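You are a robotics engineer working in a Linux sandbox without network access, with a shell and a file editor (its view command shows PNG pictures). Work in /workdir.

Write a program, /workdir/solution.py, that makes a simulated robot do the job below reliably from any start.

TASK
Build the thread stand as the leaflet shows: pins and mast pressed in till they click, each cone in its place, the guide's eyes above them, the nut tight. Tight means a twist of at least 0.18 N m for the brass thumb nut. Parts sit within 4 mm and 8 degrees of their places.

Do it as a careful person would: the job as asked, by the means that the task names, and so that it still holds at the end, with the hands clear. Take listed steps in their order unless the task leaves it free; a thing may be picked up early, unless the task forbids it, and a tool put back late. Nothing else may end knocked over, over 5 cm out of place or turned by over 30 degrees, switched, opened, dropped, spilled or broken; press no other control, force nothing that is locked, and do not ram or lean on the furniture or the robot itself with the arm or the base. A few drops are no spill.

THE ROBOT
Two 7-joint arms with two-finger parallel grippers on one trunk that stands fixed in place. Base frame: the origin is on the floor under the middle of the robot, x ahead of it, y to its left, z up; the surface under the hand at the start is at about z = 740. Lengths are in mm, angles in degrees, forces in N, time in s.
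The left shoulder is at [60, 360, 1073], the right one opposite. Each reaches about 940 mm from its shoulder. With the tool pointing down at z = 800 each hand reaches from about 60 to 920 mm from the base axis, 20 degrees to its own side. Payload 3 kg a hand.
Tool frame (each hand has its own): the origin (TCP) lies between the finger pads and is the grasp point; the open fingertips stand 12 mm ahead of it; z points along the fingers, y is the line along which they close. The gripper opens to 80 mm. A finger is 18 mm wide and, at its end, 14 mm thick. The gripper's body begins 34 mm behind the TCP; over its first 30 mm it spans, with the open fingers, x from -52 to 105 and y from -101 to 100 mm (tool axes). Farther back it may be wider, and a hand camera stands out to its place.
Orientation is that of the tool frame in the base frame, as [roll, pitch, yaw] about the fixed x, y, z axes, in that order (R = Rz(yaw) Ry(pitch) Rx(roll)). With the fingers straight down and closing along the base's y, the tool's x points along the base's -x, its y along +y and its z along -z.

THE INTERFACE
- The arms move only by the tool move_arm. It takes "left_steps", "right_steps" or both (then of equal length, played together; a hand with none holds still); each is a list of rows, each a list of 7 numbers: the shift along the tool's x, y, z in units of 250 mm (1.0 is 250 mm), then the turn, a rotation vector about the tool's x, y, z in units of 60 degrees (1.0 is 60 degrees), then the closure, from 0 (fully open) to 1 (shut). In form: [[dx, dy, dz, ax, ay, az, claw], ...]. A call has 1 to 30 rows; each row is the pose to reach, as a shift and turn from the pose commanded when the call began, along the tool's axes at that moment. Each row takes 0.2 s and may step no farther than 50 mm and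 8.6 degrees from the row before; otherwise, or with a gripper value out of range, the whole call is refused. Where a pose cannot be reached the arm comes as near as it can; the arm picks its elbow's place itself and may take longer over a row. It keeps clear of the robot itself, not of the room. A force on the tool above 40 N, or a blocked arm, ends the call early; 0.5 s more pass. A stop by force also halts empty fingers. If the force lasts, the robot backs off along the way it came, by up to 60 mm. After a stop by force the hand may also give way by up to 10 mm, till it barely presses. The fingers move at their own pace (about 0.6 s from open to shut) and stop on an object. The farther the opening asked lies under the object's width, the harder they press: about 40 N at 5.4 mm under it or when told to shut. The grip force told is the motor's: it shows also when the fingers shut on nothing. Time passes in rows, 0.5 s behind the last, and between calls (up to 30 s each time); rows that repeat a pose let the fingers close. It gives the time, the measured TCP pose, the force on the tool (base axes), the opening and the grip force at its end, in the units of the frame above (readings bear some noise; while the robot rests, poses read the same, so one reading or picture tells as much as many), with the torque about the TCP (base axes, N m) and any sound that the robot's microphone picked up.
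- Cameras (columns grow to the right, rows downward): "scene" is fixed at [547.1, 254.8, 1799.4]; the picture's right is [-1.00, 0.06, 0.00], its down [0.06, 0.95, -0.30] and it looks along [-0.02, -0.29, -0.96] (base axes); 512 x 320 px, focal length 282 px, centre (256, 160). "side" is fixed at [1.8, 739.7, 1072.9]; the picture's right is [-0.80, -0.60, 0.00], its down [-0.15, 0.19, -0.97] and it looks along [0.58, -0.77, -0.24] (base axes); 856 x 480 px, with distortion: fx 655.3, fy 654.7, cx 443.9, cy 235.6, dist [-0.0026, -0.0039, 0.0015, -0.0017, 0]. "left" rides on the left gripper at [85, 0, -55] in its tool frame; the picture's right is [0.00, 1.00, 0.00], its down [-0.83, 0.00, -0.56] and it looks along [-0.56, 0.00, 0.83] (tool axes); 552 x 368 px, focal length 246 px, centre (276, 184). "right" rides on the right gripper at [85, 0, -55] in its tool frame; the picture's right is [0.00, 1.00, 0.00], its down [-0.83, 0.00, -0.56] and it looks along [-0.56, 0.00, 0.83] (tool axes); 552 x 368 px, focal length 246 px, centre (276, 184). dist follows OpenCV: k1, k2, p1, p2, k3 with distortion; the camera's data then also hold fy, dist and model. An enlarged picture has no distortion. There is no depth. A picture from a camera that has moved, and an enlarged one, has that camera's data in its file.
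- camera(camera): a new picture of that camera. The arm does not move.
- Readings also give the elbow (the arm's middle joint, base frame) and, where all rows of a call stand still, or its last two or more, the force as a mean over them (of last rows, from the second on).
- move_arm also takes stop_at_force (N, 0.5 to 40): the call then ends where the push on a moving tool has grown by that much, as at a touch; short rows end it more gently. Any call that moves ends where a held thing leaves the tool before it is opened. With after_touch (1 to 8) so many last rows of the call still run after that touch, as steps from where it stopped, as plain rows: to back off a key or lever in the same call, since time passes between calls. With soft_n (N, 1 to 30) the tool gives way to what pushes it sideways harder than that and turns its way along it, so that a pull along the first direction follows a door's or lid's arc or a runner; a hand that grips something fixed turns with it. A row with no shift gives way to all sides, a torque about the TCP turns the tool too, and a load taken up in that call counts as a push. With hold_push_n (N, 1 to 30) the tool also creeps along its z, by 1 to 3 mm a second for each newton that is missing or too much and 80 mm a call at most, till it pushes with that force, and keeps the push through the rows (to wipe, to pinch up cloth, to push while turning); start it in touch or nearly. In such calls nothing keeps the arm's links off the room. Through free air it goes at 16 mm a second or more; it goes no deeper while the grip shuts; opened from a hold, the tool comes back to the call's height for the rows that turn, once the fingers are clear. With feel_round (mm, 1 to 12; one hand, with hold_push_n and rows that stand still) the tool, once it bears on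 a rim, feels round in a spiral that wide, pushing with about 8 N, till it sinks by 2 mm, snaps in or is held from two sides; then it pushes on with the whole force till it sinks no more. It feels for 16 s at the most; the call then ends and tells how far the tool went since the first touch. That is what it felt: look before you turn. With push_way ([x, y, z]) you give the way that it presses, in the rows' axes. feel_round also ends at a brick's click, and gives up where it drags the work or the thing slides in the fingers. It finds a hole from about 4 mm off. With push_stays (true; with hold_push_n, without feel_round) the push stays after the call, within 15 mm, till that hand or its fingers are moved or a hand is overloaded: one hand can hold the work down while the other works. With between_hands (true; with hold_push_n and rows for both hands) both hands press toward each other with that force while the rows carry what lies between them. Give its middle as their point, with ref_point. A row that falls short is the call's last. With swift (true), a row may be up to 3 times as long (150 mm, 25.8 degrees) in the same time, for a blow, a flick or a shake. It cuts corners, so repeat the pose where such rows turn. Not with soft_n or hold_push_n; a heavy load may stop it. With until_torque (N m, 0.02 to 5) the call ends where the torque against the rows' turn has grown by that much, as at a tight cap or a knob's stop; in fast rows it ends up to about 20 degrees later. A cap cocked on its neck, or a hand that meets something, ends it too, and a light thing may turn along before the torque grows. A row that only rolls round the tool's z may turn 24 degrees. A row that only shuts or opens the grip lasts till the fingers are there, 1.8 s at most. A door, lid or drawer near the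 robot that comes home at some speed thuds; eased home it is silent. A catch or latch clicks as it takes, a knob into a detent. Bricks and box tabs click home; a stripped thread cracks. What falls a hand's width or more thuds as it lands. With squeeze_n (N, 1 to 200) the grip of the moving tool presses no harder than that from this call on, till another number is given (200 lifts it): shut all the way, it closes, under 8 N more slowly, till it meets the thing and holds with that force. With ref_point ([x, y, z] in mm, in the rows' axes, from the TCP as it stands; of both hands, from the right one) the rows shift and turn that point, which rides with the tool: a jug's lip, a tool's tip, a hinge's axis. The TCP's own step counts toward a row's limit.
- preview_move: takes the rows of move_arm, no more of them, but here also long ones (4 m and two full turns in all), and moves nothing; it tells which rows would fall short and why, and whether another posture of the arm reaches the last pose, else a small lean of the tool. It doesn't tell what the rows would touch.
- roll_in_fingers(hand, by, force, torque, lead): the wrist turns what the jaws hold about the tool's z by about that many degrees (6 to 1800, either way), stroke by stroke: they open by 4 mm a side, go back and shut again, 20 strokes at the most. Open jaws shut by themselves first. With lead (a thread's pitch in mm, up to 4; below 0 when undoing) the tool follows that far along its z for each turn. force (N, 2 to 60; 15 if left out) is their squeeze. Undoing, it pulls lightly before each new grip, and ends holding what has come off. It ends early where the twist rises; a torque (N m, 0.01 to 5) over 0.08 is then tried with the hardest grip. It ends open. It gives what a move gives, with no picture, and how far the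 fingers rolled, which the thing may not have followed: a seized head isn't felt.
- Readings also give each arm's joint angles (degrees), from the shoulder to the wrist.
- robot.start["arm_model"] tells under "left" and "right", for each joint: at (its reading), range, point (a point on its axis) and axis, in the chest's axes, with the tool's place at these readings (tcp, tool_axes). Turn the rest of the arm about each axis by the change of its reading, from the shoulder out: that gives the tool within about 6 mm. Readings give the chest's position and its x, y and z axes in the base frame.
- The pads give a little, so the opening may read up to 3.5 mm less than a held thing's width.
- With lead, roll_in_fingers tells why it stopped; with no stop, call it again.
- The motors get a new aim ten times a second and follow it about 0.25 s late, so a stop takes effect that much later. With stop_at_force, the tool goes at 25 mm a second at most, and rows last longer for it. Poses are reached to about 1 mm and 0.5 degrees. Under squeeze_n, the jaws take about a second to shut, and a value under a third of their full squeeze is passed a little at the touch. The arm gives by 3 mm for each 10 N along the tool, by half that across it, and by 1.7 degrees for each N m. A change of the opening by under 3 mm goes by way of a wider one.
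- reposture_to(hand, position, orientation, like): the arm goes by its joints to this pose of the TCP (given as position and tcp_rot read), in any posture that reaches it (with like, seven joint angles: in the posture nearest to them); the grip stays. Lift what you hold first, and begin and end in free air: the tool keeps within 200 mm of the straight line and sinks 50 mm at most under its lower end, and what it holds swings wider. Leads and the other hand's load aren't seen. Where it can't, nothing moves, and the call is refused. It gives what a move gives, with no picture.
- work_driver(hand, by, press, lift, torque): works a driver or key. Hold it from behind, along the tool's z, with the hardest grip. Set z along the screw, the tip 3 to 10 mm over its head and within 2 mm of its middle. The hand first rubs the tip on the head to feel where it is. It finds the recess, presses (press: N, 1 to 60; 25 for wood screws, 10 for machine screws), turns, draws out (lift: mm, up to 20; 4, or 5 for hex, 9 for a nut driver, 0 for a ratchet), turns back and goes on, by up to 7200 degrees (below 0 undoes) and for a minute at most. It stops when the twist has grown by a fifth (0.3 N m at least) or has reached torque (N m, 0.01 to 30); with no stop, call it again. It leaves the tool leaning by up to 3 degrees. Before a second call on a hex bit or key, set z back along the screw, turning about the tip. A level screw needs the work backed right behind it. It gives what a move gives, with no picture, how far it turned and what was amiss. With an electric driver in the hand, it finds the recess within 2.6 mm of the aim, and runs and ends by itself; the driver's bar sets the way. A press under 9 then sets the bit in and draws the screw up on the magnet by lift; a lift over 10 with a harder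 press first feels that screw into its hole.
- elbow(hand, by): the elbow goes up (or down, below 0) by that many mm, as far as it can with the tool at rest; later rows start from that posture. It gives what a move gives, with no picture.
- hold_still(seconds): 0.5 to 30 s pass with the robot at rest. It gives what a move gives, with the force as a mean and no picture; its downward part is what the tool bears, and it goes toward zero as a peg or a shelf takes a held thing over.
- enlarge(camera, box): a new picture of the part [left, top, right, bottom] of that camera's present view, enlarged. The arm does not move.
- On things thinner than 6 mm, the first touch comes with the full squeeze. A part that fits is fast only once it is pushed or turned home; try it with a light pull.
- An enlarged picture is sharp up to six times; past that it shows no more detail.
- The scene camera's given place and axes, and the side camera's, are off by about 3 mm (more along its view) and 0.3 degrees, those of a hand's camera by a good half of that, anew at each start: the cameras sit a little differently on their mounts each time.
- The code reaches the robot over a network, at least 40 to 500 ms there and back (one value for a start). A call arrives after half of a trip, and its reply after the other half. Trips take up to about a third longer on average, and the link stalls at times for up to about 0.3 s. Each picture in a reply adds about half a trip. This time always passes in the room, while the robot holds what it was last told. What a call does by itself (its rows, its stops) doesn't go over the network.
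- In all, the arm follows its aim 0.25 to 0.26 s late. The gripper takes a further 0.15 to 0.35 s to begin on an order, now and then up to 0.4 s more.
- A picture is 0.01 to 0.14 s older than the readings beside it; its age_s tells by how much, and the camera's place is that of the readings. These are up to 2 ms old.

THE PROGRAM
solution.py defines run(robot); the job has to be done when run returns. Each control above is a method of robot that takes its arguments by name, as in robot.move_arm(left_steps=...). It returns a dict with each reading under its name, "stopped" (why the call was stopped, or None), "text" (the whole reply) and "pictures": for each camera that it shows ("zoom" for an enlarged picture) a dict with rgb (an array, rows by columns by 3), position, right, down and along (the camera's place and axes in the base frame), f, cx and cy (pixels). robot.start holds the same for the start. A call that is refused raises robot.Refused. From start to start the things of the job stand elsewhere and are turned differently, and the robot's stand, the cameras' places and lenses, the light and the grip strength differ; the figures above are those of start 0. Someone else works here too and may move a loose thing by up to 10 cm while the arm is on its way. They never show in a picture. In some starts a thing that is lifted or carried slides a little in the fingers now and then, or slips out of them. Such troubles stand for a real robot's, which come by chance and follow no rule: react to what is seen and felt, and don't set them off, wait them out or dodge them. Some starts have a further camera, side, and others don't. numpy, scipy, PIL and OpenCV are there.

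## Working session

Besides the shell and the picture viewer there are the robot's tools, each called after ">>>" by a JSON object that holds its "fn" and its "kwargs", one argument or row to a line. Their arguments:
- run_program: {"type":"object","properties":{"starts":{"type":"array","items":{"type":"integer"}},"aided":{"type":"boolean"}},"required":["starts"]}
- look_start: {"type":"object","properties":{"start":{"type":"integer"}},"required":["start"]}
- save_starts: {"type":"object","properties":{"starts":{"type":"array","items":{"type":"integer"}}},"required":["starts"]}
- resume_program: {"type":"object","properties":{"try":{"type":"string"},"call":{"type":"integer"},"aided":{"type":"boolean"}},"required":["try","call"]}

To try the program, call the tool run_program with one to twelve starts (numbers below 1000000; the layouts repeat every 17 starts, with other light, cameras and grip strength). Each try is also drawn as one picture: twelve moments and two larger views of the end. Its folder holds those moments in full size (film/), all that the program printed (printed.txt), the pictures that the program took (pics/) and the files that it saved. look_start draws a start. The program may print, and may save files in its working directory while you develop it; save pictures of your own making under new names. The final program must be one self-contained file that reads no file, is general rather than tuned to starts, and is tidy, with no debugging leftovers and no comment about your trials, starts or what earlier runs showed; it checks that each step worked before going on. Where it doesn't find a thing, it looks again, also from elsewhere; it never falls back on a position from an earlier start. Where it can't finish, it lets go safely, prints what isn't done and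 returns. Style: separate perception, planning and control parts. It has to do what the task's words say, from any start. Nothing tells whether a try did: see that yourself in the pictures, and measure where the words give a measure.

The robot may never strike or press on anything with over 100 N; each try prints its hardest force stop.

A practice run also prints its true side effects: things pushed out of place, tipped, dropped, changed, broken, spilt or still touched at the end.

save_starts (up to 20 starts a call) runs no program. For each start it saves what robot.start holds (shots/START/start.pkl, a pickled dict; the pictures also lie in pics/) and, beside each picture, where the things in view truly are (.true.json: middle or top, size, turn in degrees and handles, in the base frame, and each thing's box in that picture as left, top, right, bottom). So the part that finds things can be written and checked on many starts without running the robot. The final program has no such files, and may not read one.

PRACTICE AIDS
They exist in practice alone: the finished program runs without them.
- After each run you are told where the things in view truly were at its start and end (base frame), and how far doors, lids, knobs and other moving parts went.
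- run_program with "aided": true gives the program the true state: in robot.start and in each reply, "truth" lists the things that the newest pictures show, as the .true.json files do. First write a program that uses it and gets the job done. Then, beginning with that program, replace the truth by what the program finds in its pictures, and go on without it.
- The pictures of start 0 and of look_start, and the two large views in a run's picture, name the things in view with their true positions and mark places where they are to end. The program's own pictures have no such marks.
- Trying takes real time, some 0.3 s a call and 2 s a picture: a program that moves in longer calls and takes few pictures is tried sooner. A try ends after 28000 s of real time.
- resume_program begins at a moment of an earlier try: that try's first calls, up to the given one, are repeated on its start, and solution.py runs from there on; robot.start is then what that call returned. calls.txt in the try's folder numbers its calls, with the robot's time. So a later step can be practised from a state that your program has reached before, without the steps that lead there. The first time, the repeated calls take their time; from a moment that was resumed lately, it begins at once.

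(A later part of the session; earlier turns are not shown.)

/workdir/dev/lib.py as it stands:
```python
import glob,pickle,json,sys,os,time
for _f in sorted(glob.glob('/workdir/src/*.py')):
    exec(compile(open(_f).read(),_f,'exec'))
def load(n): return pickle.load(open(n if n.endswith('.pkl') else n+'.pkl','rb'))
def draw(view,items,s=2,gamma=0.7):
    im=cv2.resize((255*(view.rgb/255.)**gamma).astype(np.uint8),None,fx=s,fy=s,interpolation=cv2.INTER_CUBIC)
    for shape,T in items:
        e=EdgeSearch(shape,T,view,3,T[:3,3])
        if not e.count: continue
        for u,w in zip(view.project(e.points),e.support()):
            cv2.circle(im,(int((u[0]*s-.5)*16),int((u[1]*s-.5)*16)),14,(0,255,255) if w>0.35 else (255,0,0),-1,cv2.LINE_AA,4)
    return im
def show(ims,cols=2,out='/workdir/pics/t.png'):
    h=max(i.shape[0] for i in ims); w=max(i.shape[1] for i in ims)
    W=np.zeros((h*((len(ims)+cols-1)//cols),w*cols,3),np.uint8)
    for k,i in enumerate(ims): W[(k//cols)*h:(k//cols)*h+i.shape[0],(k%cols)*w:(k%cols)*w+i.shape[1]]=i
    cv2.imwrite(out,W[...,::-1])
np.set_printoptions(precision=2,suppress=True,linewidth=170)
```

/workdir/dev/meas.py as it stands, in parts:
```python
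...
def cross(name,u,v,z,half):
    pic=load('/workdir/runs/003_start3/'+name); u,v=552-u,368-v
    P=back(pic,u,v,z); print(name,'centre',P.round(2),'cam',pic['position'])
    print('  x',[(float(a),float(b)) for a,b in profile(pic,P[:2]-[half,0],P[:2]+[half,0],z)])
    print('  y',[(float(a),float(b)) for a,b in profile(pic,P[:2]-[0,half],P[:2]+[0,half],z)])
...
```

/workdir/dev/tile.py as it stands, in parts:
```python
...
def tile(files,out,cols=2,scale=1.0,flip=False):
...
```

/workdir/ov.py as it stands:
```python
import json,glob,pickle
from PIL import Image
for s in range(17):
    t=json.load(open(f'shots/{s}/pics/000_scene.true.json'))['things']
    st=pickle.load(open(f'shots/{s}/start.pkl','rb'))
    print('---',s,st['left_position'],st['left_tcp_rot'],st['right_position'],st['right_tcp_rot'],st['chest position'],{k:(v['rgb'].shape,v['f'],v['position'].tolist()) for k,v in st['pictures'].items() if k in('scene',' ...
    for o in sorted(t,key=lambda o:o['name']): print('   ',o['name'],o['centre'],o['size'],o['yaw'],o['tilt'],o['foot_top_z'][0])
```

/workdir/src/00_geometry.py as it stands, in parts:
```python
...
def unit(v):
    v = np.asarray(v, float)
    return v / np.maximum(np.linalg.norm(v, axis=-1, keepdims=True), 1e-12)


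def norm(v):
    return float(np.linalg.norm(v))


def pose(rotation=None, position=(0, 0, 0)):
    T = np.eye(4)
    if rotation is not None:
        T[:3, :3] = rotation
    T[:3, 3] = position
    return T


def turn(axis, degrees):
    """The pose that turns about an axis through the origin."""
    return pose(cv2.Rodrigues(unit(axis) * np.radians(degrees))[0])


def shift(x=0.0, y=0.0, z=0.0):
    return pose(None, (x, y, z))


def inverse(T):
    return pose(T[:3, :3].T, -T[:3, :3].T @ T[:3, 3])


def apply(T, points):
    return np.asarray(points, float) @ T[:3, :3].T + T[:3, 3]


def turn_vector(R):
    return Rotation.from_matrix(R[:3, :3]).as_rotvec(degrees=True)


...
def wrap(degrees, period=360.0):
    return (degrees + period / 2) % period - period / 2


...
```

```bash
cd /workdir && python3 ov.py | head -75; python3 -c "
import pickle
st=pickle.load(open('shots/0/start.pkl','rb'))
print(st.keys()); print(st['arm_model']); print(st['text'][:3000] if 'text' in st else '')
"
```

```text
--- 0 [528.3, 185.3, 1003.1] [-180.0, 0.0, -180.0] [523.8, -258.8, 1055.4] [180.0, 0.0, 180.0] [0.1, -0.3, 1072.9] {'scene': ((320, 512, 3), 282.3, [547.1, 254.8, 1799.4]), 'side': ((480, 856, 3), 655.3, [1.8, 739.7, 1072.9])}
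    blue thread cone [622.0, -364.0, 800.0] [56.0, 56.0, 102.0] 178.0 0 749.0
    brass thumb nut [321.0, -122.0, 752.0] [28.0, 28.0, 14.0] 124.0 48 733.0
    grey cone disc [386.0, 294.0, 753.0] [56.0, 56.0, 8.0] -179.0 0 749.0
    grey cone disc [578.0, 150.0, 753.0] [56.0, 56.0, 8.0] 165.0 0 749.0
    grey cone disc [497.0, 358.0, 744.0] [56.0, 56.0, 8.0] 72.0 0 740.0
    red thread cone [362.0, -257.0, 800.0] [56.0, 56.0, 102.0] -15.0 0 749.0
    square mast [378.0, 144.0, 769.0] [12.0, 12.0, 282.0] 115.0 90 763.0
    steel spool pin [648.0, 260.0, 804.0] [8.0, 8.0, 100.0] -90.0 0 754.0
    steel spool pin [648.0, 220.0, 804.0] [8.0, 8.0, 100.0] -90.0 0 754.0
    steel spool pin [648.0, 180.0, 804.0] [8.0, 8.0, 100.0] -90.0 0 754.0
    thread guide [413.0, -115.0, 754.0] [190.0, 83.0, 10.0] -90.0 0 749.0
    thread stand base [573.0, -50.0, 771.0] [250.0, 125.0, 44.0] -90.0 0 749.0
    white cone insert [573.0, -229.0, 768.0] [31.0, 29.0, 38.0] 165.0 0 749.0
    white cone insert [390.0, -473.0, 759.0] [31.0, 29.0, 38.0] -90.0 0 740.0
    white cone insert [346.0, -358.0, 768.0] [31.0, 29.0, 38.0] 33.0 0 749.0
    yellow thread cone [760.0, 20.0, 788.0] [56.0, 56.0, 102.0] -153.0 52 729.0
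--- 1 [495.5, 167.6, 1041.6] [180.0, 0.0, 180.0] [562.8, -349.4, 1087.9] [180.0, 0.0, -180.0] [0.1, 0.1, 1073.0] {'scene': ((320, 512, 3), 378.6, [404.2, 321.2, 2235.4]), 'side': ((480, 856, 3), 482.4, [276.2, 795.6, 1532.1])}
    blue thread cone [374.0, -309.0, 800.0] [56.0, 56.0, 102.0] -120.0 0 749.0
    brass thumb nut [538.0, -317.0, 752.0] [28.0, 28.0, 14.0] 152.0 48 733.0
    grey cone disc [658.0, 436.0, 749.0] [56.0, 56.0, 8.0] -3.0 10 740.0
    grey cone disc [533.0, 268.0, 753.0] [56.0, 56.0, 8.0] 29.0 0 749.0
    grey cone disc [421.0, 477.0, 744.0] [56.0, 56.0, 8.0] 144.0 0 740.0
    red thread cone [617.0, -400.0, 763.0] [56.0, 56.0, 102.0] -159.0 96 723.0
    square mast [378.0, 244.0, 769.0] [12.0, 12.0, 282.0] 127.0 90 763.0
    steel spool pin [648.0, 360.0, 804.0] [8.0, 8.0, 100.0] -90.0 0 754.0
    steel spool pin [648.0, 320.0, 804.0] [8.0, 8.0, 100.0] -90.0 0 754.0
    steel spool pin [648.0, 280.0, 804.0] [8.0, 8.0, 100.0] -90.0 0 754.0
    thread guide [384.0, -36.0, 754.0] [190.0, 83.0, 10.0] -118.0 0 749.0
    thread stand base [606.0, 78.0, 771.0] [250.0, 125.0, 44.0] 95.0 0 749.0
    white cone insert [559.0, -113.0, 768.0] [31.0, 29.0, 38.0] -80.0 0 749.0
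    white cone insert [455.0, -340.0, 753.0] [31.0, 29.0, 38.0] -165.0 95 732.0
    white cone insert [757.0, -206.0, 759.0] [31.0, 29.0, 38.0] 32.0 0 740.0
    yellow thread cone [578.0, -189.0, 800.0] [56.0, 56.0, 102.0] 138.0 0 749.0
--- 2 [650.1, 159.9, 1016.8] [-180.0, 0.0, -180.0] [559.7, -279.1, 1040.8] [180.0, 0.0, 180.0] [0.2, -0.1, 1072.8] {'scene': ((320, 512, 3), 436.1, [112.0, -18.0, 1809.2]), 'side': ((480, 856, 3), 542.3, [342.0, 675.1, 1538.3])}
    blue thread cone [474.0, -442.0, 763.0] [56.0, 56.0, 102.0] 169.0 96 718.0
    brass thumb nut [449.0, 70.0, 756.0] [28.0, 28.0, 14.0] -49.0 0 749.0
    grey cone disc [497.0, 392.0, 744.0] [56.0, 56.0, 8.0] -83.0 0 740.0
    grey cone disc [509.0, 292.0, 753.0] [56.0, 56.0, 8.0] 89.0 0 749.0
    grey cone disc [412.0, 347.0, 753.0] [56.0, 56.0, 8.0] 61.0 0 749.0
    red thread cone [366.0, -217.0, 800.0] [56.0, 56.0, 102.0] -166.0 0 749.0
    square mast [328.0, 194.0, 769.0] [12.0, 12.0, 282.0] 134.0 90 763.0
    steel spool pin [598.0, 310.0, 804.0] [8.0, 8.0, 100.0] -90.0 0 754.0
    steel spool pin [598.0, 270.0, 804.0] [8.0, 8.0, 100.0] -90.0 0 754.0
    steel spool pin [598.0, 230.0, 804.0] [8.0, 8.0, 100.0] -90.0 0 754.0
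    thread guide [363.0, -65.0, 754.0] [190.0, 83.0, 10.0] -90.0 0 749.0
    thread stand base [593.0, -21.0, 771.0] [250.0, 125.0, 44.0] 92.0 0 749.0
    white cone insert [466.0, -33.0, 768.0] [31.0, 29.0, 38.0] -154.0 0 749.0
    white cone insert [282.0, -226.0, 768.0] [31.0, 29.0, 38.0] -80.0 0 749.0
    white cone insert [316.0, -390.0, 753.0] [31.0, 29.0, 38.0] 161.0 95 732.0
    yellow thread cone [728.0, -206.0, 763.0] [56.0, 56.0, 102.0] 96.0 97 718.0
--- 3 [506.3, 302.6, 1028.9] [-180.0, 0.0, -180.0] [600.7, -275.5, 1082.0] [180.0, 0.0, -180.0] [-0.0, 0.0, 1072.9] {'scene': ((320, 512, 3), 346.7, [262.1, -110.6, 1799.7]), 'side': ((480, 856, 3), 561.9, [886.1, 715.5, 1572.5])}
    blue thread cone [683.0, 51.0, 800.0] [56.0, 56.0, 102.0] 171.0 0 749.0
    brass thumb nut [419.0, -289.0, 747.0] [28.0, 28.0, 14.0] -66.0 0 740.0
    grey cone disc [442.0, 548.0, 744.0] [56.0, 56.0, 8.0] 11.0 0 740.0
    grey cone disc [526.0, 300.0, 753.0] [56.0, 56.0, 8.0] -12.0 0 749.0
    grey cone disc [550.0, 425.0, 753.0] [56.0, 56.0, 8.0] -133.0 0 749.0
    red thread cone [548.0, -124.0, 800.0] [56.0, 56.0, 102.0] -118.0 0 749.0
    square mast [378.0, 294.0, 769.0] [12.0, 12.0, 282.0] 110.0 90 763.0
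    steel spool pin [648.0, 410.0, 804.0] [8.0, 8.0, 100.0] -90.0 0 754.0
    steel spool pin [648.0, 370.0, 804.0] [8.0, 8.0, 100.0] -90.0 0 754.0
    steel spool pin [648.0, 330.0, 804.0] [8.0, 8.0, 100.0] -90.0 0 754.0
    thread guide [399.0, 78.0, 754.0] [190.0, 83.0, 10.0] -93.0 0 749.0
    thread stand base [549.0, 121.0, 771.0] [250.0, 125.0, 44.0] 89.0 0 749.0
    white cone insert [615.0, -246.0, 768.0] [31.0, 29.0, 38.0] -180.0 0 749.0
    white cone insert [396.0, -206.0, 768.0] [31.0, 29.0, 38.0] -134.0 0 749.0
    white cone insert [659.0, -93.0, 768.0] [31.0, 29.0, 38.0] -19.0 0 749.0
    yellow thread cone [381.0, -77.0, 800.0] [56.0, 56.0, 102.0] 91.0 0 749.0
--- 4 [544.3, 305.5, 1000.7] [180.0, 0.0, -180.0] [565.6, -109.6, 1009.6] [180.0, 0.0, 180.0] [0.1, 0.1, 1073.0] {'scene': ((320, 512, 3), 439.6, [6.9, 361.7, 2162.4]), 'side': ((480, 856, 3), 566.2, [64.6, 886.6, 1439.4])}
    blue thread cone [497.0, -114.0, 800.0] [56.0, 56.0, 102.0] 9.0 0 749.0
    brass thumb nut [271.0, 148.0, 752.0] [28.0, 28.0, 14.0] 103.0 49 734.0
    grey cone disc [417.0, 289.0, 753.0] [56.0, 56.0, 8.0] 32.0 0 749.0
    grey cone disc [580.0, 547.0, 744.0] [56.0, 56.0, 8.0] -140.0 0 740.0
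    grey cone disc [376.0, 469.0, 751.0] [56.0, 56.0, 8.0] 47.0 15 737.0
    red thread cone [416.0, -170.0, 800.0] [56.0, 56.0, 102.0] -105.0 0 749.0
dict_keys(['stopped', 'text', 'time', 'left_position', 'left_tcp_rot', 'left_force', 'left_moment', 'left_opening', 'left_finger_force', 'left_joint angles', 'left_elbow', 'right_position', 'right_tcp_rot', 'right_force', 'right_moment', 'right_opening', 'right_finger_force', 'right_joint angles', 'right_elbow', 'chest position', 'chest axes', 'pictures', 'arm_model'])
{'left': {'at': [14.47, -3.28, 5.97, 133.14, 0.44, 50.12, 20.18], 'range': [[-164.0, 164.0], [-99.0, 99.0], [-164.0, 164.0], [6.0, 174.0], [-164.0, 164.0], [-33.0, 179.0], [-209.0, 119.0]], 'point': [[60.0, 360.0, 0.0], [60.0, 360.0, 0.0], [42.5, 364.5, 315.5], [119.7, 335.7, 320.2], [445.7, 215.4, 137.2], [445.7, 215.4, 137.2], [528.4, 185.1, 30.2]], 'axis': [[0.0, 0.0, -1.0], [0.2499, 0.9683, 0.0], [0.0553, -0.0143, -0.9984], [0.3492, 0.937, 0.0059], [-0.7203, 0.2644, 0.6413], [0.3446, 0.9388, 0.0], [0.0, -0.0001, 1.0]], 'slides': [False, False, False, False, False, False, False], 'tcp': [528.3, 185.1, -69.8], 'tool_axes': [[-1.0, -0.0005, 0.0], [-0.0005, 1.0, 0.0001], [0.0, 0.0001, -1.0]]}, 'right': {'at': [5.68, -11.48, 6.39, 133.92, 1.5, 57.5, 11.12], 'range': [[-164.0, 164.0], [-99.0, 99.0], [-164.0, 164.0], [6.0, 174.0], [-164.0, 164.0], [-33.0, 179.0], [-209.0, 119.0]], 'point': [[60.0, -360.0, 0.0], [60.0, -360.0, 0.0], [-2.6, -366.2, 309.7], [76.5, -349.1, 326.0], [437.3, -275.9, 189.2], [437.3, -275.9, 189.2], [523.7, -258.9, 82.3]], 'axis': [[0.0, 0.0, 1.0], [-0.099, 0.9951, 0.0], [-0.198, -0.0197, 0.98], [-0.2068, 0.9781, -0.0221], [0.8275, 0.1628, -0.5373], [-0.1931, 0.9812, 0.0], [0.0001, 0.0, -1.0]], 'slides': [False, False, False, False, False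, False, False], 'tcp': [523.7, -258.9, -17.7], 'tool_axes': [[-1.0, -0.0003, -0.0001], [-0.0003, 1.0, 0.0], [0.0001, 0.0, -1.0]]}}
time: 0.0
left_position: [528.3, 185.3, 1003.1]
left_tcp_rot: [-180.0, 0.0, -180.0]
left_force: [0.0, 0.3, -0.1]
left_moment: [0.0, 0.0, 0.02]
left_opening: 80.1
left_finger_force: 0.0
left_joint angles: [14.5, -3.3, 6.0, 133.1, 0.4, 50.1, 20.2]
left_elbow: [119.2, 338.6, 1394.0]
right_position: [523.8, -258.8, 1055.4]
right_tcp_rot: [180.0, 0.0, 180.0]
right_force: [0.7, -0.1, 0.5]
right_moment: [0.03, -0.02, 0.0]
right_opening: 80.3
right_finger_force: 0.0
right_joint angles: [5.7, -11.5, 6.4, 133.9, 1.5, 57.5, 11.1]
right_elbow: [75.0, -348.2, 1397.7]
chest position: [0.1, -0.3, 1072.9]
chest axes: [[1.0, 0.0004, 0.0], [-0.0004, 1.0, 0.0], [0.0, 0.0, 1.0]]Traceback (most recent call last):
  File "/workdir/ov.py", line 7, in <module>
    for o in sorted(t,key=lambda o:o['name']): print('   ',o['name'],o['centre'],o['size'],o['yaw'],o['tilt'],o['foot_top_z'][0])
                                               ~~~~~^^^^^^^^^^^^^^^^^^^^^^^^^^^^^^^^^^^^^^^^^^^^^^^^^^^^^^^^^^^^^^^^^^^^^^^^^^^^^
BrokenPipeError: [Errno 32] Broken pipe
```

View /workdir/start0/pics/000_scene.png

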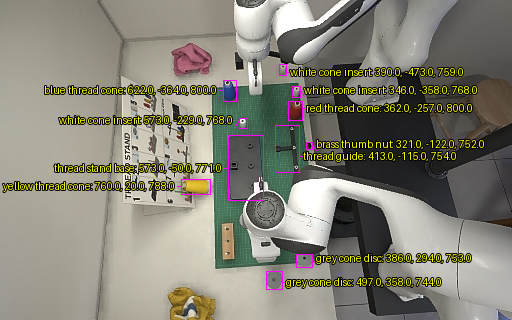

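```bash
cd /workdir && ls runs/003_start3 runs/003_start3/pics | head -120; ls pics
```

```text
runs/003_start3:
a_base_top.pkl
a_base_top.png
a_boss_obl.pkl
a_boss_obl.png
a_boss_top.pkl
a_boss_top.png
a_sock_obl.pkl
a_sock_obl.png
a_sock_top.pkl
a_sock_top.png
b_guide_hub.pkl
b_guide_hub.png
b_guide_obl.pkl
b_guide_obl.png
b_guide_top.pkl
b_guide_top.png
b_mast_foot.pkl
b_mast_foot.png
b_mast_tip.pkl
b_mast_tip.png
b_mast_top.pkl
b_mast_top.png
c_disc.pkl
c_disc.png
c_disc_obl.pkl
c_disc_obl.png
c_pins.pkl
c_pins.png
c_pintip.pkl
c_pintip.png
calls.txt
d_cone_obl.pkl
d_cone_obl.png
d_cone_top.pkl
d_cone_top.png
d_ins_obl.pkl
d_ins_obl.png
d_ins_top.pkl
d_ins_top.png
d_nut_obl.pkl
d_nut_obl.png
d_nut_top.pkl
d_nut_top.png
film
film.png
pics
printed.txt
solution.py

runs/003_start3/pics:
000_left.json
000_left.png
000_right.json
000_right.png
000_scene.json
000_scene.png
000_side.json
000_side.png
006_left.json
006_left.png
007_zoom.json
007_zoom.png
011_left.json
011_left.png
012_zoom.json
012_zoom.png
017_left.json
017_left.png
018_zoom.json
018_zoom.png
023_left.json
023_left.png
024_zoom.json
024_zoom.png
028_left.json
028_left.png
029_zoom.json
029_zoom.png
034_left.json
034_left.png
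035_zoom.json
035_zoom.png
040_left.json
040_left.png
041_zoom.json
041_zoom.png
045_left.json
045_left.png
046_zoom.json
046_zoom.png
051_left.json
051_left.png
052_zoom.json
052_zoom.png
057_left.json
057_left.png
058_zoom.json
058_zoom.png
063_left.json
063_left.png
064_zoom.json
064_zoom.png
068_left.json
068_left.png
069_zoom.json
069_zoom.png
074_left.json
074_left.png
075_zoom.json
075_zoom.png
080_left.json
080_left.png
081_zoom.json
081_zoom.png
085_left.json
085_left.png
086_zoom.json
086_zoom.png
094_right.json
scenes0.png
scenes1.png
scenes2.png
t.png
t2.png
```

```bash
cd /workdir && cat dev/tile.py; cd runs/003_start3 && python3 ../../dev/tile.py /workdir/pics/t.png 3 1 0 d_cone_obl.png d_ins_obl.png d_nut_obl.png c_pins.png c_pintip.png c_disc_obl.png b_mast_foot.png b_mast_tip.png b_guide_obl.png a_base_top.png a_sock_obl.png b_mast_top.png
```

```text
import sys
from PIL import Image, ImageDraw
import os
def tile(files,out,cols=2,scale=1.0,flip=False):
    ims=[Image.open(f).convert('RGB') for f in files]
    if flip: ims=[i.rotate(180) for i in ims]
    w=int(max(i.width for i in ims)*scale); h=int(max(i.height for i in ims)*scale)
    W=Image.new('RGB',(w*cols,h*((len(ims)+cols-1)//cols)))
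    for k,i in enumerate(ims):
        i=i.resize((int(i.width*scale),int(i.height*scale)),Image.BICUBIC)
        ImageDraw.Draw(i).text((3,3),os.path.basename(files[k]),fill=(255,0,255))
        W.paste(i,((k%cols)*w,(k//cols)*h))
    W.save(out)
if __name__=='__main__':
    a=sys.argv
    tile(a[5:],a[1],int(a[2]),float(a[3]),a[4]=='1')
```

View /workdir/pics/t.png

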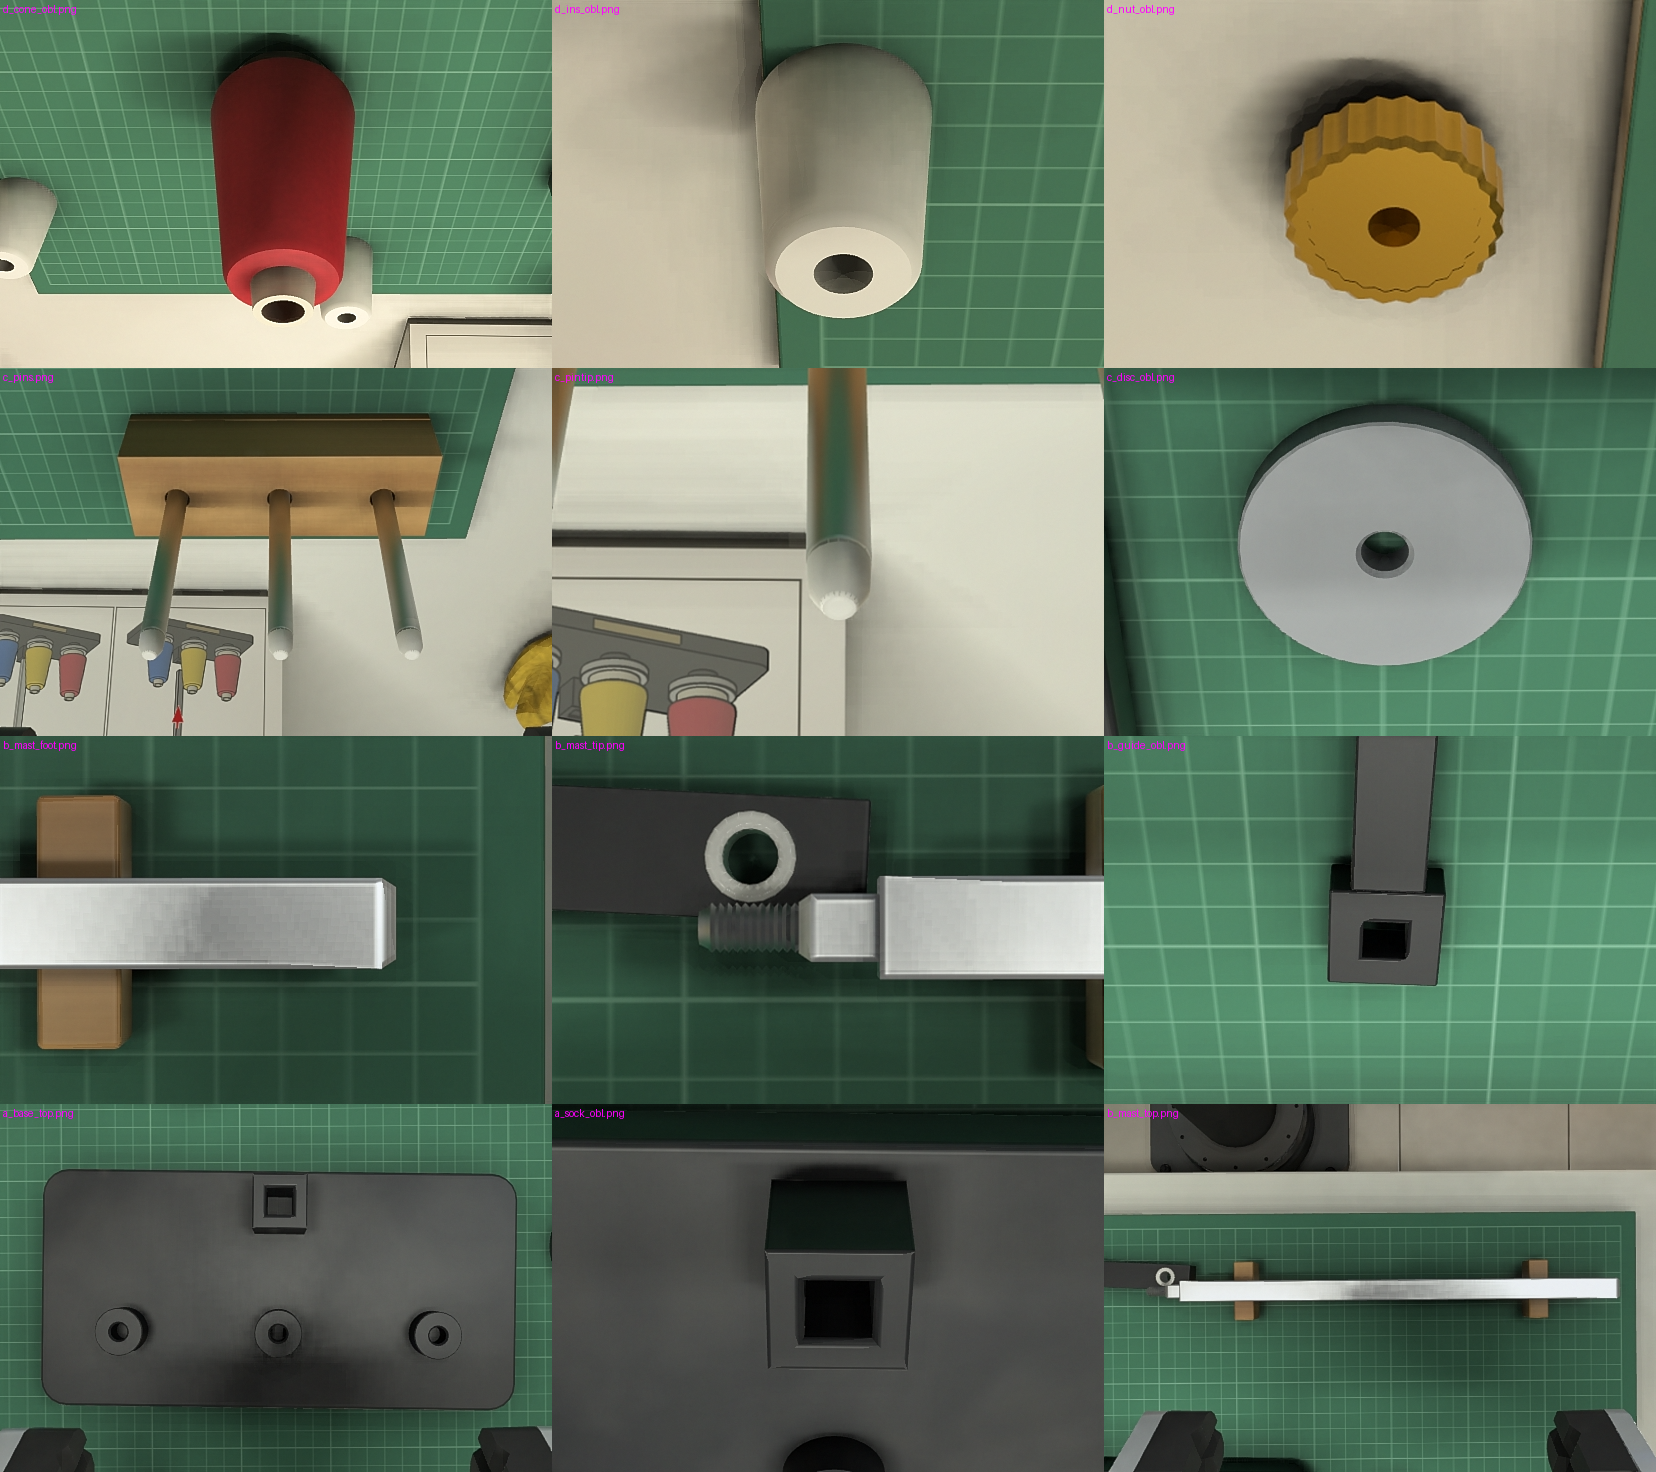

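```bash
cd /workdir && cat > src/50_arm.py <<'EOF'


# ======================================================================================
# Planning: what the arms reach
# ======================================================================================

DOWN = np.diag([-1.0, 1.0, -1.0, 1.0])      # fingers down, camera toward the robot


class Arm:
    """The joints of one arm. All methods work on many postures at once."""

    def __init__(self, model, chest):
        self.rest = np.array(model["at"], float)
        self.low, self.high = np.array(model["range"], float).T
        self.points = apply(chest, model["point"])
        self.axes = unit(model["axis"]) @ chest[:3, :3].T
        self.tool = chest @ pose(np.array(model["tool_axes"]).T, model["tcp"])
        self.roll_sign = float(np.sign(self.axes[6] @ self.tool[:3, 2]))
        self.skews = [np.cross(np.eye(3), axis) for axis in self.axes]

    def forward(self, q):
        """Tool poses, joint axes and joint places."""
        R, t = np.tile(np.eye(3), (len(q), 1, 1)), np.zeros((len(q), 3))
        axes, points = [], []
        for axis, point, K, angle in zip(self.axes, self.points, self.skews, np.radians(q - self.rest).T):
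            axes.append(R @ axis)
            points.append(R @ point + t)
            R = R @ (np.eye(3) + np.sin(angle)[:, None, None] * K + (1 - np.cos(angle))[:, None, None] * (K @ K))
            t = points[-1] - R @ point
        T = np.tile(np.eye(4), (len(q), 1, 1))
        T[:, :3, :3], T[:, :3, 3] = R, t
        return T @ self.tool, np.stack(axes, 1), np.stack(points, 1)

    def _jacobian(self, q):
        T, axes, points = self.forward(q)
        return T, np.concatenate([np.cross(axes, T[:, None, :3, 3] - points) / 300, axes], 2).transpose(0, 2, 1)

    def approach(self, q, goals, rounds):
        """Postures nearer to the goals, with the spare freedom used to stay off the limits."""
        for _ in range(rounds):
            T, J = self._jacobian(q)
            miss = np.c_[(goals - T)[:, :3, 3] / 300, np.cross(T[:, :3, :3], goals[:, :3, :3], axis=1).sum(2) / 2]
            crowding = np.maximum(self.low + 25 - q, 0) - np.maximum(q - self.high + 25, 0)
            wish = np.radians(0.25 * crowding + (self.rest - q) * [0.03, 0.03, 0.1, 0, 0.03, 0, 0])[..., None]
            gain = np.linalg.solve(J @ J.transpose(0, 2, 1) + 1e-3 * np.eye(6), miss[..., None] - J @ wish)
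            step = np.degrees(wish + J.transpose(0, 2, 1) @ gain)[..., 0]
            q = np.clip(q + step / np.maximum(np.abs(step).max(1, keepdims=True) / 25, 1), self.low, self.high)
        return q

    def solve(self, goals):
        """The postures that are reached by moving from the rest to the goals, and the strain of each."""
        goals = np.asarray(goals)
        lean, roll = lean_and_roll(self.tool, goals)
        both = np.concatenate([goals, goals])
        lean, roll = np.vstack([lean, lean]), np.r_[roll, roll - 360 * np.where(roll > 0, 1, -1)]
        q = np.tile(self.rest, (len(both), 1))
        for share in np.linspace(0.1, 1, 10):
            q = self.approach(q, part_way(self.tool, both, lean, roll, share), 2)
        q = self.approach(q, both, 6)
        strain = self.strain(q, both).reshape(2, -1)
        best, index = strain.argmin(0), np.arange(len(goals))
        return q.reshape(2, -1, 7)[best, index], strain[best, index]

    def strain(self, q, goals):
        """0 for an easy posture, 1 at the verge of what is sensible, more beyond."""
        T, J = self._jacobian(q)
        off = np.linalg.norm((T - goals)[:, :3, 3], axis=1) + 100 * np.abs((T - goals)[:, :3, :3]).max((1, 2))
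        margin = np.minimum(q - self.low, self.high - q).min(1)
        agility = np.linalg.svd(J, compute_uv=False)[:, -1]
        return np.max([0 * off, (35 - margin) / 27, (0.35 - agility) / 0.2, np.where(off > 6, 2 + off / 100, 0)], 0)

    def balls(self, q):
        """Middles and radii of balls that cover the wrist and the forearm."""
        points = self.forward(q)[2]
        elbow, wrist = points[:, 3], points[:, 5]
        shares = np.linspace(0, 1, 6)[:, None]
        return wrist[:, None] + shares * (elbow - wrist)[:, None], np.array([90, 90, 80, 75, 80, 85])


def lean_and_roll(start, goals):
    """For each goal, the turn (base axes) that brings the tool's z there, and the roll round it that is left."""
    axis = np.cross(start[:3, 2], goals[:, :3, 2])
    lean = unit(axis) * np.degrees(np.arctan2(np.linalg.norm(axis, axis=1), goals[:, :3, 2] @ start[:3, 2]))[:, None]
    x = Rotation.from_rotvec(lean, degrees=True).apply(start[:3, 0])
    return lean, np.degrees(np.arctan2(-(x * goals[:, :3, 1]).sum(1), (x * goals[:, :3, 0]).sum(1)))


def part_way(start, goals, lean, roll, share):
    """The poses that share of the way from start to the goals, leaning and rolling as given."""
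    share = np.reshape(share, (-1, 1))
    leaned = Rotation.from_rotvec(lean * share, degrees=True).as_matrix()
    rolled = Rotation.from_rotvec(roll[:, None] * share * Z, degrees=True).as_matrix()
    T = np.tile(np.eye(4), (len(leaned), 1, 1))
    T[:, :3, :3] = leaned @ start[:3, :3] @ rolled
    T[:, :3, 3] = start[:3, 3] + share * (goals[:, :3, 3] - start[:3, 3])
    return T
EOF
cat > dev/t_ik.py <<'EOF'
exec(open('/workdir/dev/lib.py').read())
st=load('/workdir/shots/0/start')
chest=pose(np.array(st['chest axes']).T,st['chest position'])
for h,s in (('left',1),('right',-1)):
    A=Arm(st['arm_model'][h],chest)
    print(h,A.roll_sign)
    for tilt in (0,40,-40,90):
        G=np.array([shift(570,s*50,850)@turn(Z,y)@DOWN@turn(Y,tilt) for y in range(-180,180,30)])
        t=time.time(); q,c=A.solve(G); 
        print(tilt,'toolz',G[6,:3,2],c,round(time.time()-t,3))
        if tilt==0 and s==1: print(q, np.linalg.svd(A._jacobian(q)[1],compute_uv=False)[:,-1])
G=np.array([shift(570,50,850)@turn(Z,y)@DOWN@turn(Y,30) for y in range(-180,180,1)])
t=time.time(); q,c=A.solve(G); print(time.time()-t)
EOF
python3 dev/t_ik.py; head -30 runs/004_start0/calls.txt | cut -c1-200
```

```text
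left -1.0
0 toolz [ 0.  0. -1.] [0.   0.   0.   0.   0.   0.   0.   0.   0.37 1.28 0.89 0.  ] 0.008
[[  16.87   27.51   14.51  117.    -11.15   36.76 -141.25]
 [  18.06   27.38   13.31  117.02  -10.21   36.67 -111.87]
 [  19.24   27.25   12.12  117.04   -9.29   36.58  -82.49]
 [  20.41   27.15   10.94  117.05   -8.38   36.51  -53.1 ]
 [  21.56   27.05    9.78  117.07   -7.47   36.45  -23.71]
 [  22.71   26.96    8.62  117.09   -6.58   36.39    5.68]
 [  23.85   26.88    7.46  117.11   -5.69   36.33   35.09]
 [  24.99   26.81    6.32  117.13   -4.81   36.29   64.49]
 [  26.13   26.75    5.17  117.16   -3.94   36.24   93.9 ]
 [  36.35   26.74   -5.09  117.17    3.89   36.24  118.63]
 [  10.79   28.46   20.67  116.79  -16.09   37.41 -197.98]
 [  15.67   27.67   15.72  116.97  -12.11   36.86 -170.61]] [0.46 0.46 0.46 0.46 0.46 0.46 0.46 0.46 0.46 0.46 0.46 0.46]
40 toolz [-0.64  0.   -0.77] [0.62 0.   0.   0.   0.17 0.33 0.15 0.   0.   0.11 0.89 1.1 ] 0.008
-40 toolz [ 0.64  0.   -0.77] [0.16 0.   0.   0.16 1.09 1.06 2.13 2.11 2.15 1.28 0.69 0.34] 0.008
90 toolz [-1.  0. -0.] [0.22 0.   0.   0.83 2.76 3.05 2.67 0.65 0.   0.   0.21 3.23] 0.008
right 1.0
0 toolz [ 0.  0. -1.] [0.   0.   0.9  1.3  0.42 0.   0.   0.   0.   0.   0.   0.  ] 0.008
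40 toolz [-0.64  0.   -0.77] [0.57 1.07 0.94 0.13 0.   0.   0.15 0.33 0.17 0.   0.   0.  ] 0.008
-40 toolz [ 0.64  0.   -0.77] [0.16 0.34 0.68 1.27 2.18 2.12 2.11 1.07 0.97 0.16 0.   0.  ] 0.008
90 toolz [-1.  0. -0.] [0.34 2.46 0.22 0.   0.   0.65 2.72 3.06 2.83 0.83 0.   0.  ] 0.008
0.05705714225769043
1 2.4 s move_arm
2 4.5 s move_arm
3 4.7 s enlarge
4 5.0 s enlarge
5 8.3 s move_arm
6 8.5 s enlarge
7 8.8 s enlarge
8 9.1 s enlarge
9 11.0 s move_arm
10 14.1 s move_arm
11 14.3 s enlarge
12 14.6 s enlarge
13 16.9 s move_arm
14 17.1 s enlarge
15 17.4 s enlarge
16 19.5 s move_arm
17 22.0 s move_arm
18 22.2 s camera
19 22.6 s enlarge
20 24.7 s move_arm
21 24.9 s camera
22 25.2 s enlarge
23 26.6 s move_arm
24 26.8 s camera
25 27.1 s enlarge
26 30.1 s move_arm
27 30.3 s camera
28 30.6 s enlarge
29 34.8 s move_arm
30 35.0 s camera
```

```bash
cd /workdir && cat > src/70_hand.py <<'EOF'


# ======================================================================================
# Control: the hands
# ======================================================================================

FULL_OPENING = 80.0


class Trouble(Exception):
    """A step did not work. The job looks again and tries anew."""


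class Body:
    """The robot and its latest readings."""

    def __init__(self, robot):
        self.robot, self.readings = robot, dict(robot.start)
        self.sounds = []

    def call(self, control, **arguments):
        try:
            reply = getattr(self.robot, control)(**arguments)
        except self.robot.Refused as refusal:
            raise Trouble(f"{control} was refused: {refusal}") from refusal
        self.readings.update(reply)
        self.sounds += [str(value) for key, value in reply.items() if "sound" in key and value]
        return reply


class Hand:
    def __init__(self, body, name):
        self.body, self.name = body, name
        self.side = 1 if name == "left" else -1
        start = body.robot.start
        self.arm = Arm(start["arm_model"][name], pose(np.array(start["chest axes"]).T, start["chest position"]))
        self.asked_opening = FULL_OPENING
        self.mount_error = np.eye(4)

    def reading(self, key):
        return np.array(self.body.readings[f"{self.name}_{key}"], float)

    @property
    def T(self):
        return pose(Rotation.from_euler("xyz", self.reading("tcp_rot"), degrees=True).as_matrix(), self.reading("position"))

    @property
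    def joints(self):
        return self.reading("joint angles")

    @property
    def opening(self):
        return float(self.reading("opening"))

    def rows(self, poses):
        back, claw = inverse(self.T), 1 - self.asked_opening / FULL_OPENING
        return [np.r_[(back @ T)[:3, 3] / 250, turn_vector(back @ T) / 60, claw].tolist() for T in poses]

    def play(self, poses, **options):
        """Moves through poses that lie a row apart. Gives the reason for a stop, if there was one."""
        poses = list(poses)
        while poses:
            count = len(poses) if len(poses) <= 22 else 20
            reply = self.body.call("move_arm", **{f"{self.name}_steps": self.rows(poses[:count])}, **options)
            if reply["stopped"]:
                return reply["stopped"]
            poses = poses[count:]
            if poses:
                poses = line(self.T, poses[0], 45) + poses[1:]
        return None

    def move(self, goal, pace=35.0, rest=0, **options):
        return self.play(line(self.T, goal, pace) + [goal] * rest, **options)

    def picture(self, box=None):
        if box is None:
            return self.body.call("camera", camera=self.name)["pictures"][self.name]
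        return self.body.call("enlarge", camera=self.name, box=[float(b) for b in box])["pictures"]["zoom"]
EOF
cat >> src/50_arm.py <<'EOF'


def line(start, goal, pace, roll_near=0.0):
    """Poses on the straight way to the goal, at most pace mm and 7.5 degrees apart.

    The tool rolls that way round which comes nearest to roll_near.
    """
    lean, roll = lean_and_roll(start, goal[None])
    roll = roll_near + wrap(roll - roll_near)
    count = int(np.ceil(max(norm((goal - start)[:3, 3]) / pace, (norm(lean) + abs(roll[0])) / 7.5, 1)))
    return list(part_way(start, goal[None], lean, roll, np.arange(1, count + 1) / count))
EOF
cat > build.sh <<'EOF'
#!/bin/bash
# usage: build.sh [extra files appended]  -> solution.py
cd /workdir
cat src/*.py "$@" > solution.py
python3 -c "import ast;ast.parse(open('solution.py').read())" && wc -l solution.py
EOF
chmod +x build.sh
cat > dev/x_survey.py <<'EOF'

import pickle
CAMERA = pose(np.array([[0, 1, 0], [-0.8267, 0, -0.5626], [-0.5626, 0, 0.8267]]).T, (85, 0, -55))
def tool_for_camera(eye, yaw, tilt):
    T = turn(Z, yaw) @ DOWN @ turn(Y, tilt)
    T[:3, 3] = np.array(eye) - T[:3, :3] @ CAMERA[:3, 3]
    return T
def go(h, T):
    q, s = h.arm.solve([T])
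    stop = h.play(line(h.T, T, 45, h.arm.roll_sign * (q[0, 6] - h.joints[6])) + [T] * 2)
    log.write(f"{h.name} {stop} gap {np.round(gap(h.T,T),2)} strain {s[0]:.2f} q {h.joints} mine {q[0].round(1)}\n")
def run(robot):
    global log
    log = open('log.txt', 'w')
    body = Body(robot); hands = [Hand(body, 'left'), Hand(body, 'right')]
    data = {'start': {k: v for k, v in robot.start.items() if k != 'pictures'}, 'views': []}
    park = lambda h: shift(400, h.side * 480, 1080) @ DOWN
    go(hands[1], park(hands[1]))
    for h in hands:
        s = h.side
        for eye, yaw, tilt in [((480, 420 * s, 1130), 0, 32), ((600, 400 * s, 1130), 0, 10), ((600, 130 * s, 1130), 0, 10), ((480, 140 * s, 1130), 0, 32),
                               ((480, 160 * s, 1050), -90 * s, 20), ((580, 100 * s, 1080), -165 * s, 25)]:
            go(h, tool_for_camera(eye, yaw, tilt))
            p = h.picture([92, 0, 460, 245.33])
            data['views'].append(dict(hand=h.name, pic=p, T=h.T, q=h.joints, truth=body.readings.get('truth')))
        go(h, park(h))
    pickle.dump(data, open('survey.pkl', 'wb'))
    log.close()
EOF
./build.sh dev/x_survey.py
```

```text
586 solution.py
```

>>> {"fn": "run_program", "kwargs": {
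  "starts": [0,1],
  "aided": true
}}

```text
start 0: the program ran to its end; ended at 54 s after 29 calls; force stops 0; side effects: none; picture: runs/007_start0/film.png
truly, at the start (base frame, mm): thread stand base middle [573.0, -50.0, 771.0], turned -90.0 degrees; grey cone disc middle [386.0, 294.0, 753.0], turned -179.0 degrees; white cone insert middle [573.0, -229.0, 768.0], turned 165.0 degrees; red thread cone middle [362.0, -257.0, 800.0], turned -15.0 degrees; grey cone disc middle [578.0, 150.0, 753.0], turned 165.0 degrees; white cone insert middle [390.0, -473.0, 759.0], turned -90.0 degrees; yellow thread cone middle [760.0, 20.0, 788.0], turned -153.0 degrees; grey cone disc middle [497.0, 358.0, 744.0], turned 72.0 degrees; white cone insert middle [346.0, -358.0, 768.0], turned 33.0 degrees; blue thread cone middle [622.0, -364.0, 800.0], turned 178.0 degrees; thread guide middle [413.0, -115.0, 754.0], turned -90.0 degrees; steel spool pin middle [648.0, 260.0, 804.0], turned -90.0 degrees; steel spool pin middle [648.0, 220.0, 804.0], turned -90.0 degrees; steel spool pin middle [648.0, 180.0, 804.0], turned -90.0 degrees; square mast middle [378.0, 144.0, 769.0], turned 115.0 degrees; brass thumb nut middle [321.0, -122.0, 752.0], turned 124.0 degrees
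truly, at the end (base frame, mm): thread stand base middle [573.0, -50.0, 771.0], turned -90.0 degrees; grey cone disc middle [386.0, 294.0, 753.0], turned -179.0 degrees; white cone insert middle [573.0, -229.0, 768.0], turned 165.0 degrees; red thread cone middle [362.0, -257.0, 800.0], turned -15.0 degrees; grey cone disc middle [578.0, 150.0, 753.0], turned 165.0 degrees; white cone insert middle [390.0, -473.0, 759.0], turned -90.0 degrees; yellow thread cone middle [760.0, 20.0, 788.0], turned -153.0 degrees; grey cone disc middle [497.0, 358.0, 744.0], turned 72.0 degrees; white cone insert middle [346.0, -358.0, 768.0], turned 33.0 degrees; blue thread cone middle [622.0, -364.0, 800.0], turned 178.0 degrees; thread guide middle [413.0, -115.0, 754.0], turned -90.0 degrees; steel spool pin middle [648.0, 260.0, 804.0], turned -90.0 degrees; steel spool pin middle [648.0, 220.0, 804.0], turned -90.0 degrees; steel spool pin middle [648.0, 180.0, 804.0], turned -90.0 degrees; square mast middle [378.0, 144.0, 769.0], turned 115.0 degrees; brass thumb nut middle [321.0, -122.0, 752.0], turned 124.0 degrees

start 1: the program ran to its end; ended at 50 s after 29 calls; force stops 0; side effects: none; picture: runs/007_start1/film.png
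truly, at the start (base frame, mm): thread stand base middle [606.0, 78.0, 771.0], turned 95.0 degrees; grey cone disc middle [658.0, 436.0, 749.0], turned -3.0 degrees; white cone insert middle [559.0, -113.0, 768.0], turned -80.0 degrees; red thread cone middle [617.0, -400.0, 763.0], turned -159.0 degrees; grey cone disc middle [533.0, 268.0, 753.0], turned 29.0 degrees; white cone insert middle [455.0, -340.0, 753.0], turned -165.0 degrees; yellow thread cone middle [578.0, -189.0, 800.0], turned 138.0 degrees; grey cone disc middle [421.0, 477.0, 744.0], turned 144.0 degrees; white cone insert middle [757.0, -206.0, 759.0], turned 32.0 degrees; blue thread cone middle [374.0, -309.0, 800.0], turned -120.0 degrees; thread guide middle [384.0, -36.0, 754.0], turned -118.0 degrees; steel spool pin middle [648.0, 360.0, 804.0], turned -90.0 degrees; steel spool pin middle [648.0, 320.0, 804.0], turned -90.0 degrees; steel spool pin middle [648.0, 280.0, 804.0], turned -90.0 degrees; square mast middle [378.0, 244.0, 769.0], turned 127.0 degrees; brass thumb nut middle [538.0, -317.0, 752.0], turned 152.0 degrees
truly, at the end (base frame, mm): thread stand base middle [606.0, 78.0, 771.0], turned 95.0 degrees; grey cone disc middle [658.0, 436.0, 749.0], turned -3.0 degrees; white cone insert middle [559.0, -113.0, 768.0], turned -80.0 degrees; red thread cone middle [617.0, -400.0, 763.0], turned -159.0 degrees; grey cone disc middle [533.0, 268.0, 753.0], turned 29.0 degrees; white cone insert middle [455.0, -340.0, 753.0], turned -165.0 degrees; yellow thread cone middle [578.0, -189.0, 800.0], turned 138.0 degrees; grey cone disc middle [421.0, 477.0, 744.0], turned 144.0 degrees; white cone insert middle [757.0, -206.0, 759.0], turned 32.0 degrees; blue thread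 cone middle [374.0, -309.0, 800.0], turned -120.0 degrees; thread guide middle [384.0, -36.0, 754.0], turned -118.0 degrees; steel spool pin middle [648.0, 360.0, 804.0], turned -90.0 degrees; steel spool pin middle [648.0, 320.0, 804.0], turned -90.0 degrees; steel spool pin middle [648.0, 280.0, 804.0], turned -90.0 degrees; square mast middle [378.0, 244.0, 769.0], turned 127.0 degrees; brass thumb nut middle [538.0, -317.0, 752.0], turned 152.0 degrees
```

```bash
cd /workdir; ls runs; cat runs/*7_start0/log.txt
```

```text
002_start3
003_start3
004_start0
005_start3
006_start3
007_start0
007_start1
right None gap [3.17 0.1 ] strain 0.41 q [ -7.  -35.4 -11.4 150.3  -7.2  64.8 -13.3] mine [-13.1 -34.3  -5.8 150.1  -3.6  64.2 -16.3]
left None gap [0.86 0.28] strain 0.00 q [  1.1   7.9  -7.4 111.1  -2.4  93.   -6.1] mine [ -3.4   7.9  -2.7 111.1  -2.9  92.8  -5.5]
left None gap [2.17 0.3 ] strain 0.00 q [ 1.5 18.1 -5.9 94.1  1.1 77.8 -4.3] mine [-2.5 18.3 -1.2 93.6 -0.3 78.1 -3.6]
left None gap [0.97 0.32] strain 0.12 q [17.2 25.9  3.2 82.4  1.8 81.1 19.7] mine [14.9 26.   5.9 82.3  0.9 81.2 20.2]
left None gap [2.78 0.2 ] strain 0.00 q [ 15.8  14.7   5.4 102.3  10.   93.1  19.4] mine [ 14.9  14.3   6.6 102.8   9.7  93.   19.6]
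left None gap [2.08 0.36] strain 0.00 q [ 22.    4.9  15.3 127.1 -19.5  61.9 -41.6] mine [ 25.8   5.1  11.3 126.8 -19.1  62.  -41.8]
left None gap [1.41 0.37] strain 0.09 q [  18.6   -0.3   14.   135.8  -35.7   32.4 -103.7] mine [  23.1   -0.6    9.4  136.2  -35.8   32.  -103.8]
left None gap [1.14 0.46] strain 0.41 q [-17.5 -34.1  -1.8 150.   -1.3  64.5 -18.6] mine [ -9.7 -34.5  -8.9 149.9  -5.6  64.3 -14.6]
right None gap [2.62 0.28] strain 0.00 q [ -1.1   8.3  -5.2 111.1  -2.7  92.6  -6.1] mine [ -6.3   7.9   0.4 111.2  -3.2  92.8  -5.2]
right None gap [2.07 0.23] strain 0.00 q [-0.3 18.3 -3.7 93.3  0.4 78.3 -3.9] mine [-4.9 18.3  1.6 93.7 -1.1 78.  -3. ]
right None gap [0.43 0.16] strain 0.12 q [15.6 25.8  5.1 82.6  1.2 81.  20.2] mine [12.9 26.1  8.5 82.4 -0.2 81.1 20.9]
right None gap [4.27 0.22] strain 0.00 q [ 14.2  14.7   7.2 102.9   9.7  92.5  19.5] mine [ 12.3  14.4   9.5 102.9   9.2  92.9  20.2]
right None gap [3.3  0.36] strain 0.00 q [ 20.4   5.2  17.  126.3 -19.6  62.9 -41.6] mine [ 22.9   5.2  14.2 126.7 -19.4  62.1 -41.5]
right None gap [0.57 0.4 ] strain 0.10 q [  17.    -0.7   15.5  136.3  -36.4   31.8 -103.3] mine [  20.7   -0.6   11.8  136.2  -35.8   32.  -103.8]
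right None gap [1.14 0.28] strain 0.41 q [-18.4 -34.   -0.9 150.2  -0.7  63.7 -19. ] mine [-13.1 -34.3  -5.8 150.1  -3.6  64.2 -16.3]
```

```bash
cd /workdir && ls -la --time-style=full-iso runs/007_start0 runs/007_start1 | cut -c30-; cat > dev/sv.py <<'EOF'
exec(open('/workdir/dev/lib.py').read())
d=load(sys.argv[1]+'/survey')
show([v['pic']['rgb'][::-1,::-1] for v in d['views']],3)
EOF
python3 dev/sv.py runs/007_start0
```

```text
096 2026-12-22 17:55:21.997689611 +0000 .
096 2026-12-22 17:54:11.093692795 +0000 ..
523 1970-01-01 00:00:00.000000000 +0000 calls.txt
096 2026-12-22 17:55:21.989689611 +0000 film
561 1970-01-01 00:00:00.000000000 +0000 film.png
975 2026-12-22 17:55:13.781771512 +0000 log.txt
096 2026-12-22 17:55:06.420092545 +0000 pics
  0 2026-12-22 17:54:11.584257804 +0000 printed.txt
170 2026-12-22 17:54:11.100624934 +0000 solution.py
722 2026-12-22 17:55:13.781771512 +0000 survey.pkl



096 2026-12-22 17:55:20.249689690 +0000 .
096 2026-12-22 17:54:11.093692795 +0000 ..
523 1970-01-01 00:00:00.000000000 +0000 calls.txt
096 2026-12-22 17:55:20.241689690 +0000 film
454 1970-01-01 00:00:00.000000000 +0000 film.png
973 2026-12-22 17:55:11.973690061 +0000 log.txt
096 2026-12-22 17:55:04.741172701 +0000 pics
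  0 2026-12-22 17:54:11.072438076 +0000 printed.txt
170 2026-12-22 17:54:10.571212505 +0000 solution.py
715 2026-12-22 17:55:11.973690061 +0000 survey.pkl
```

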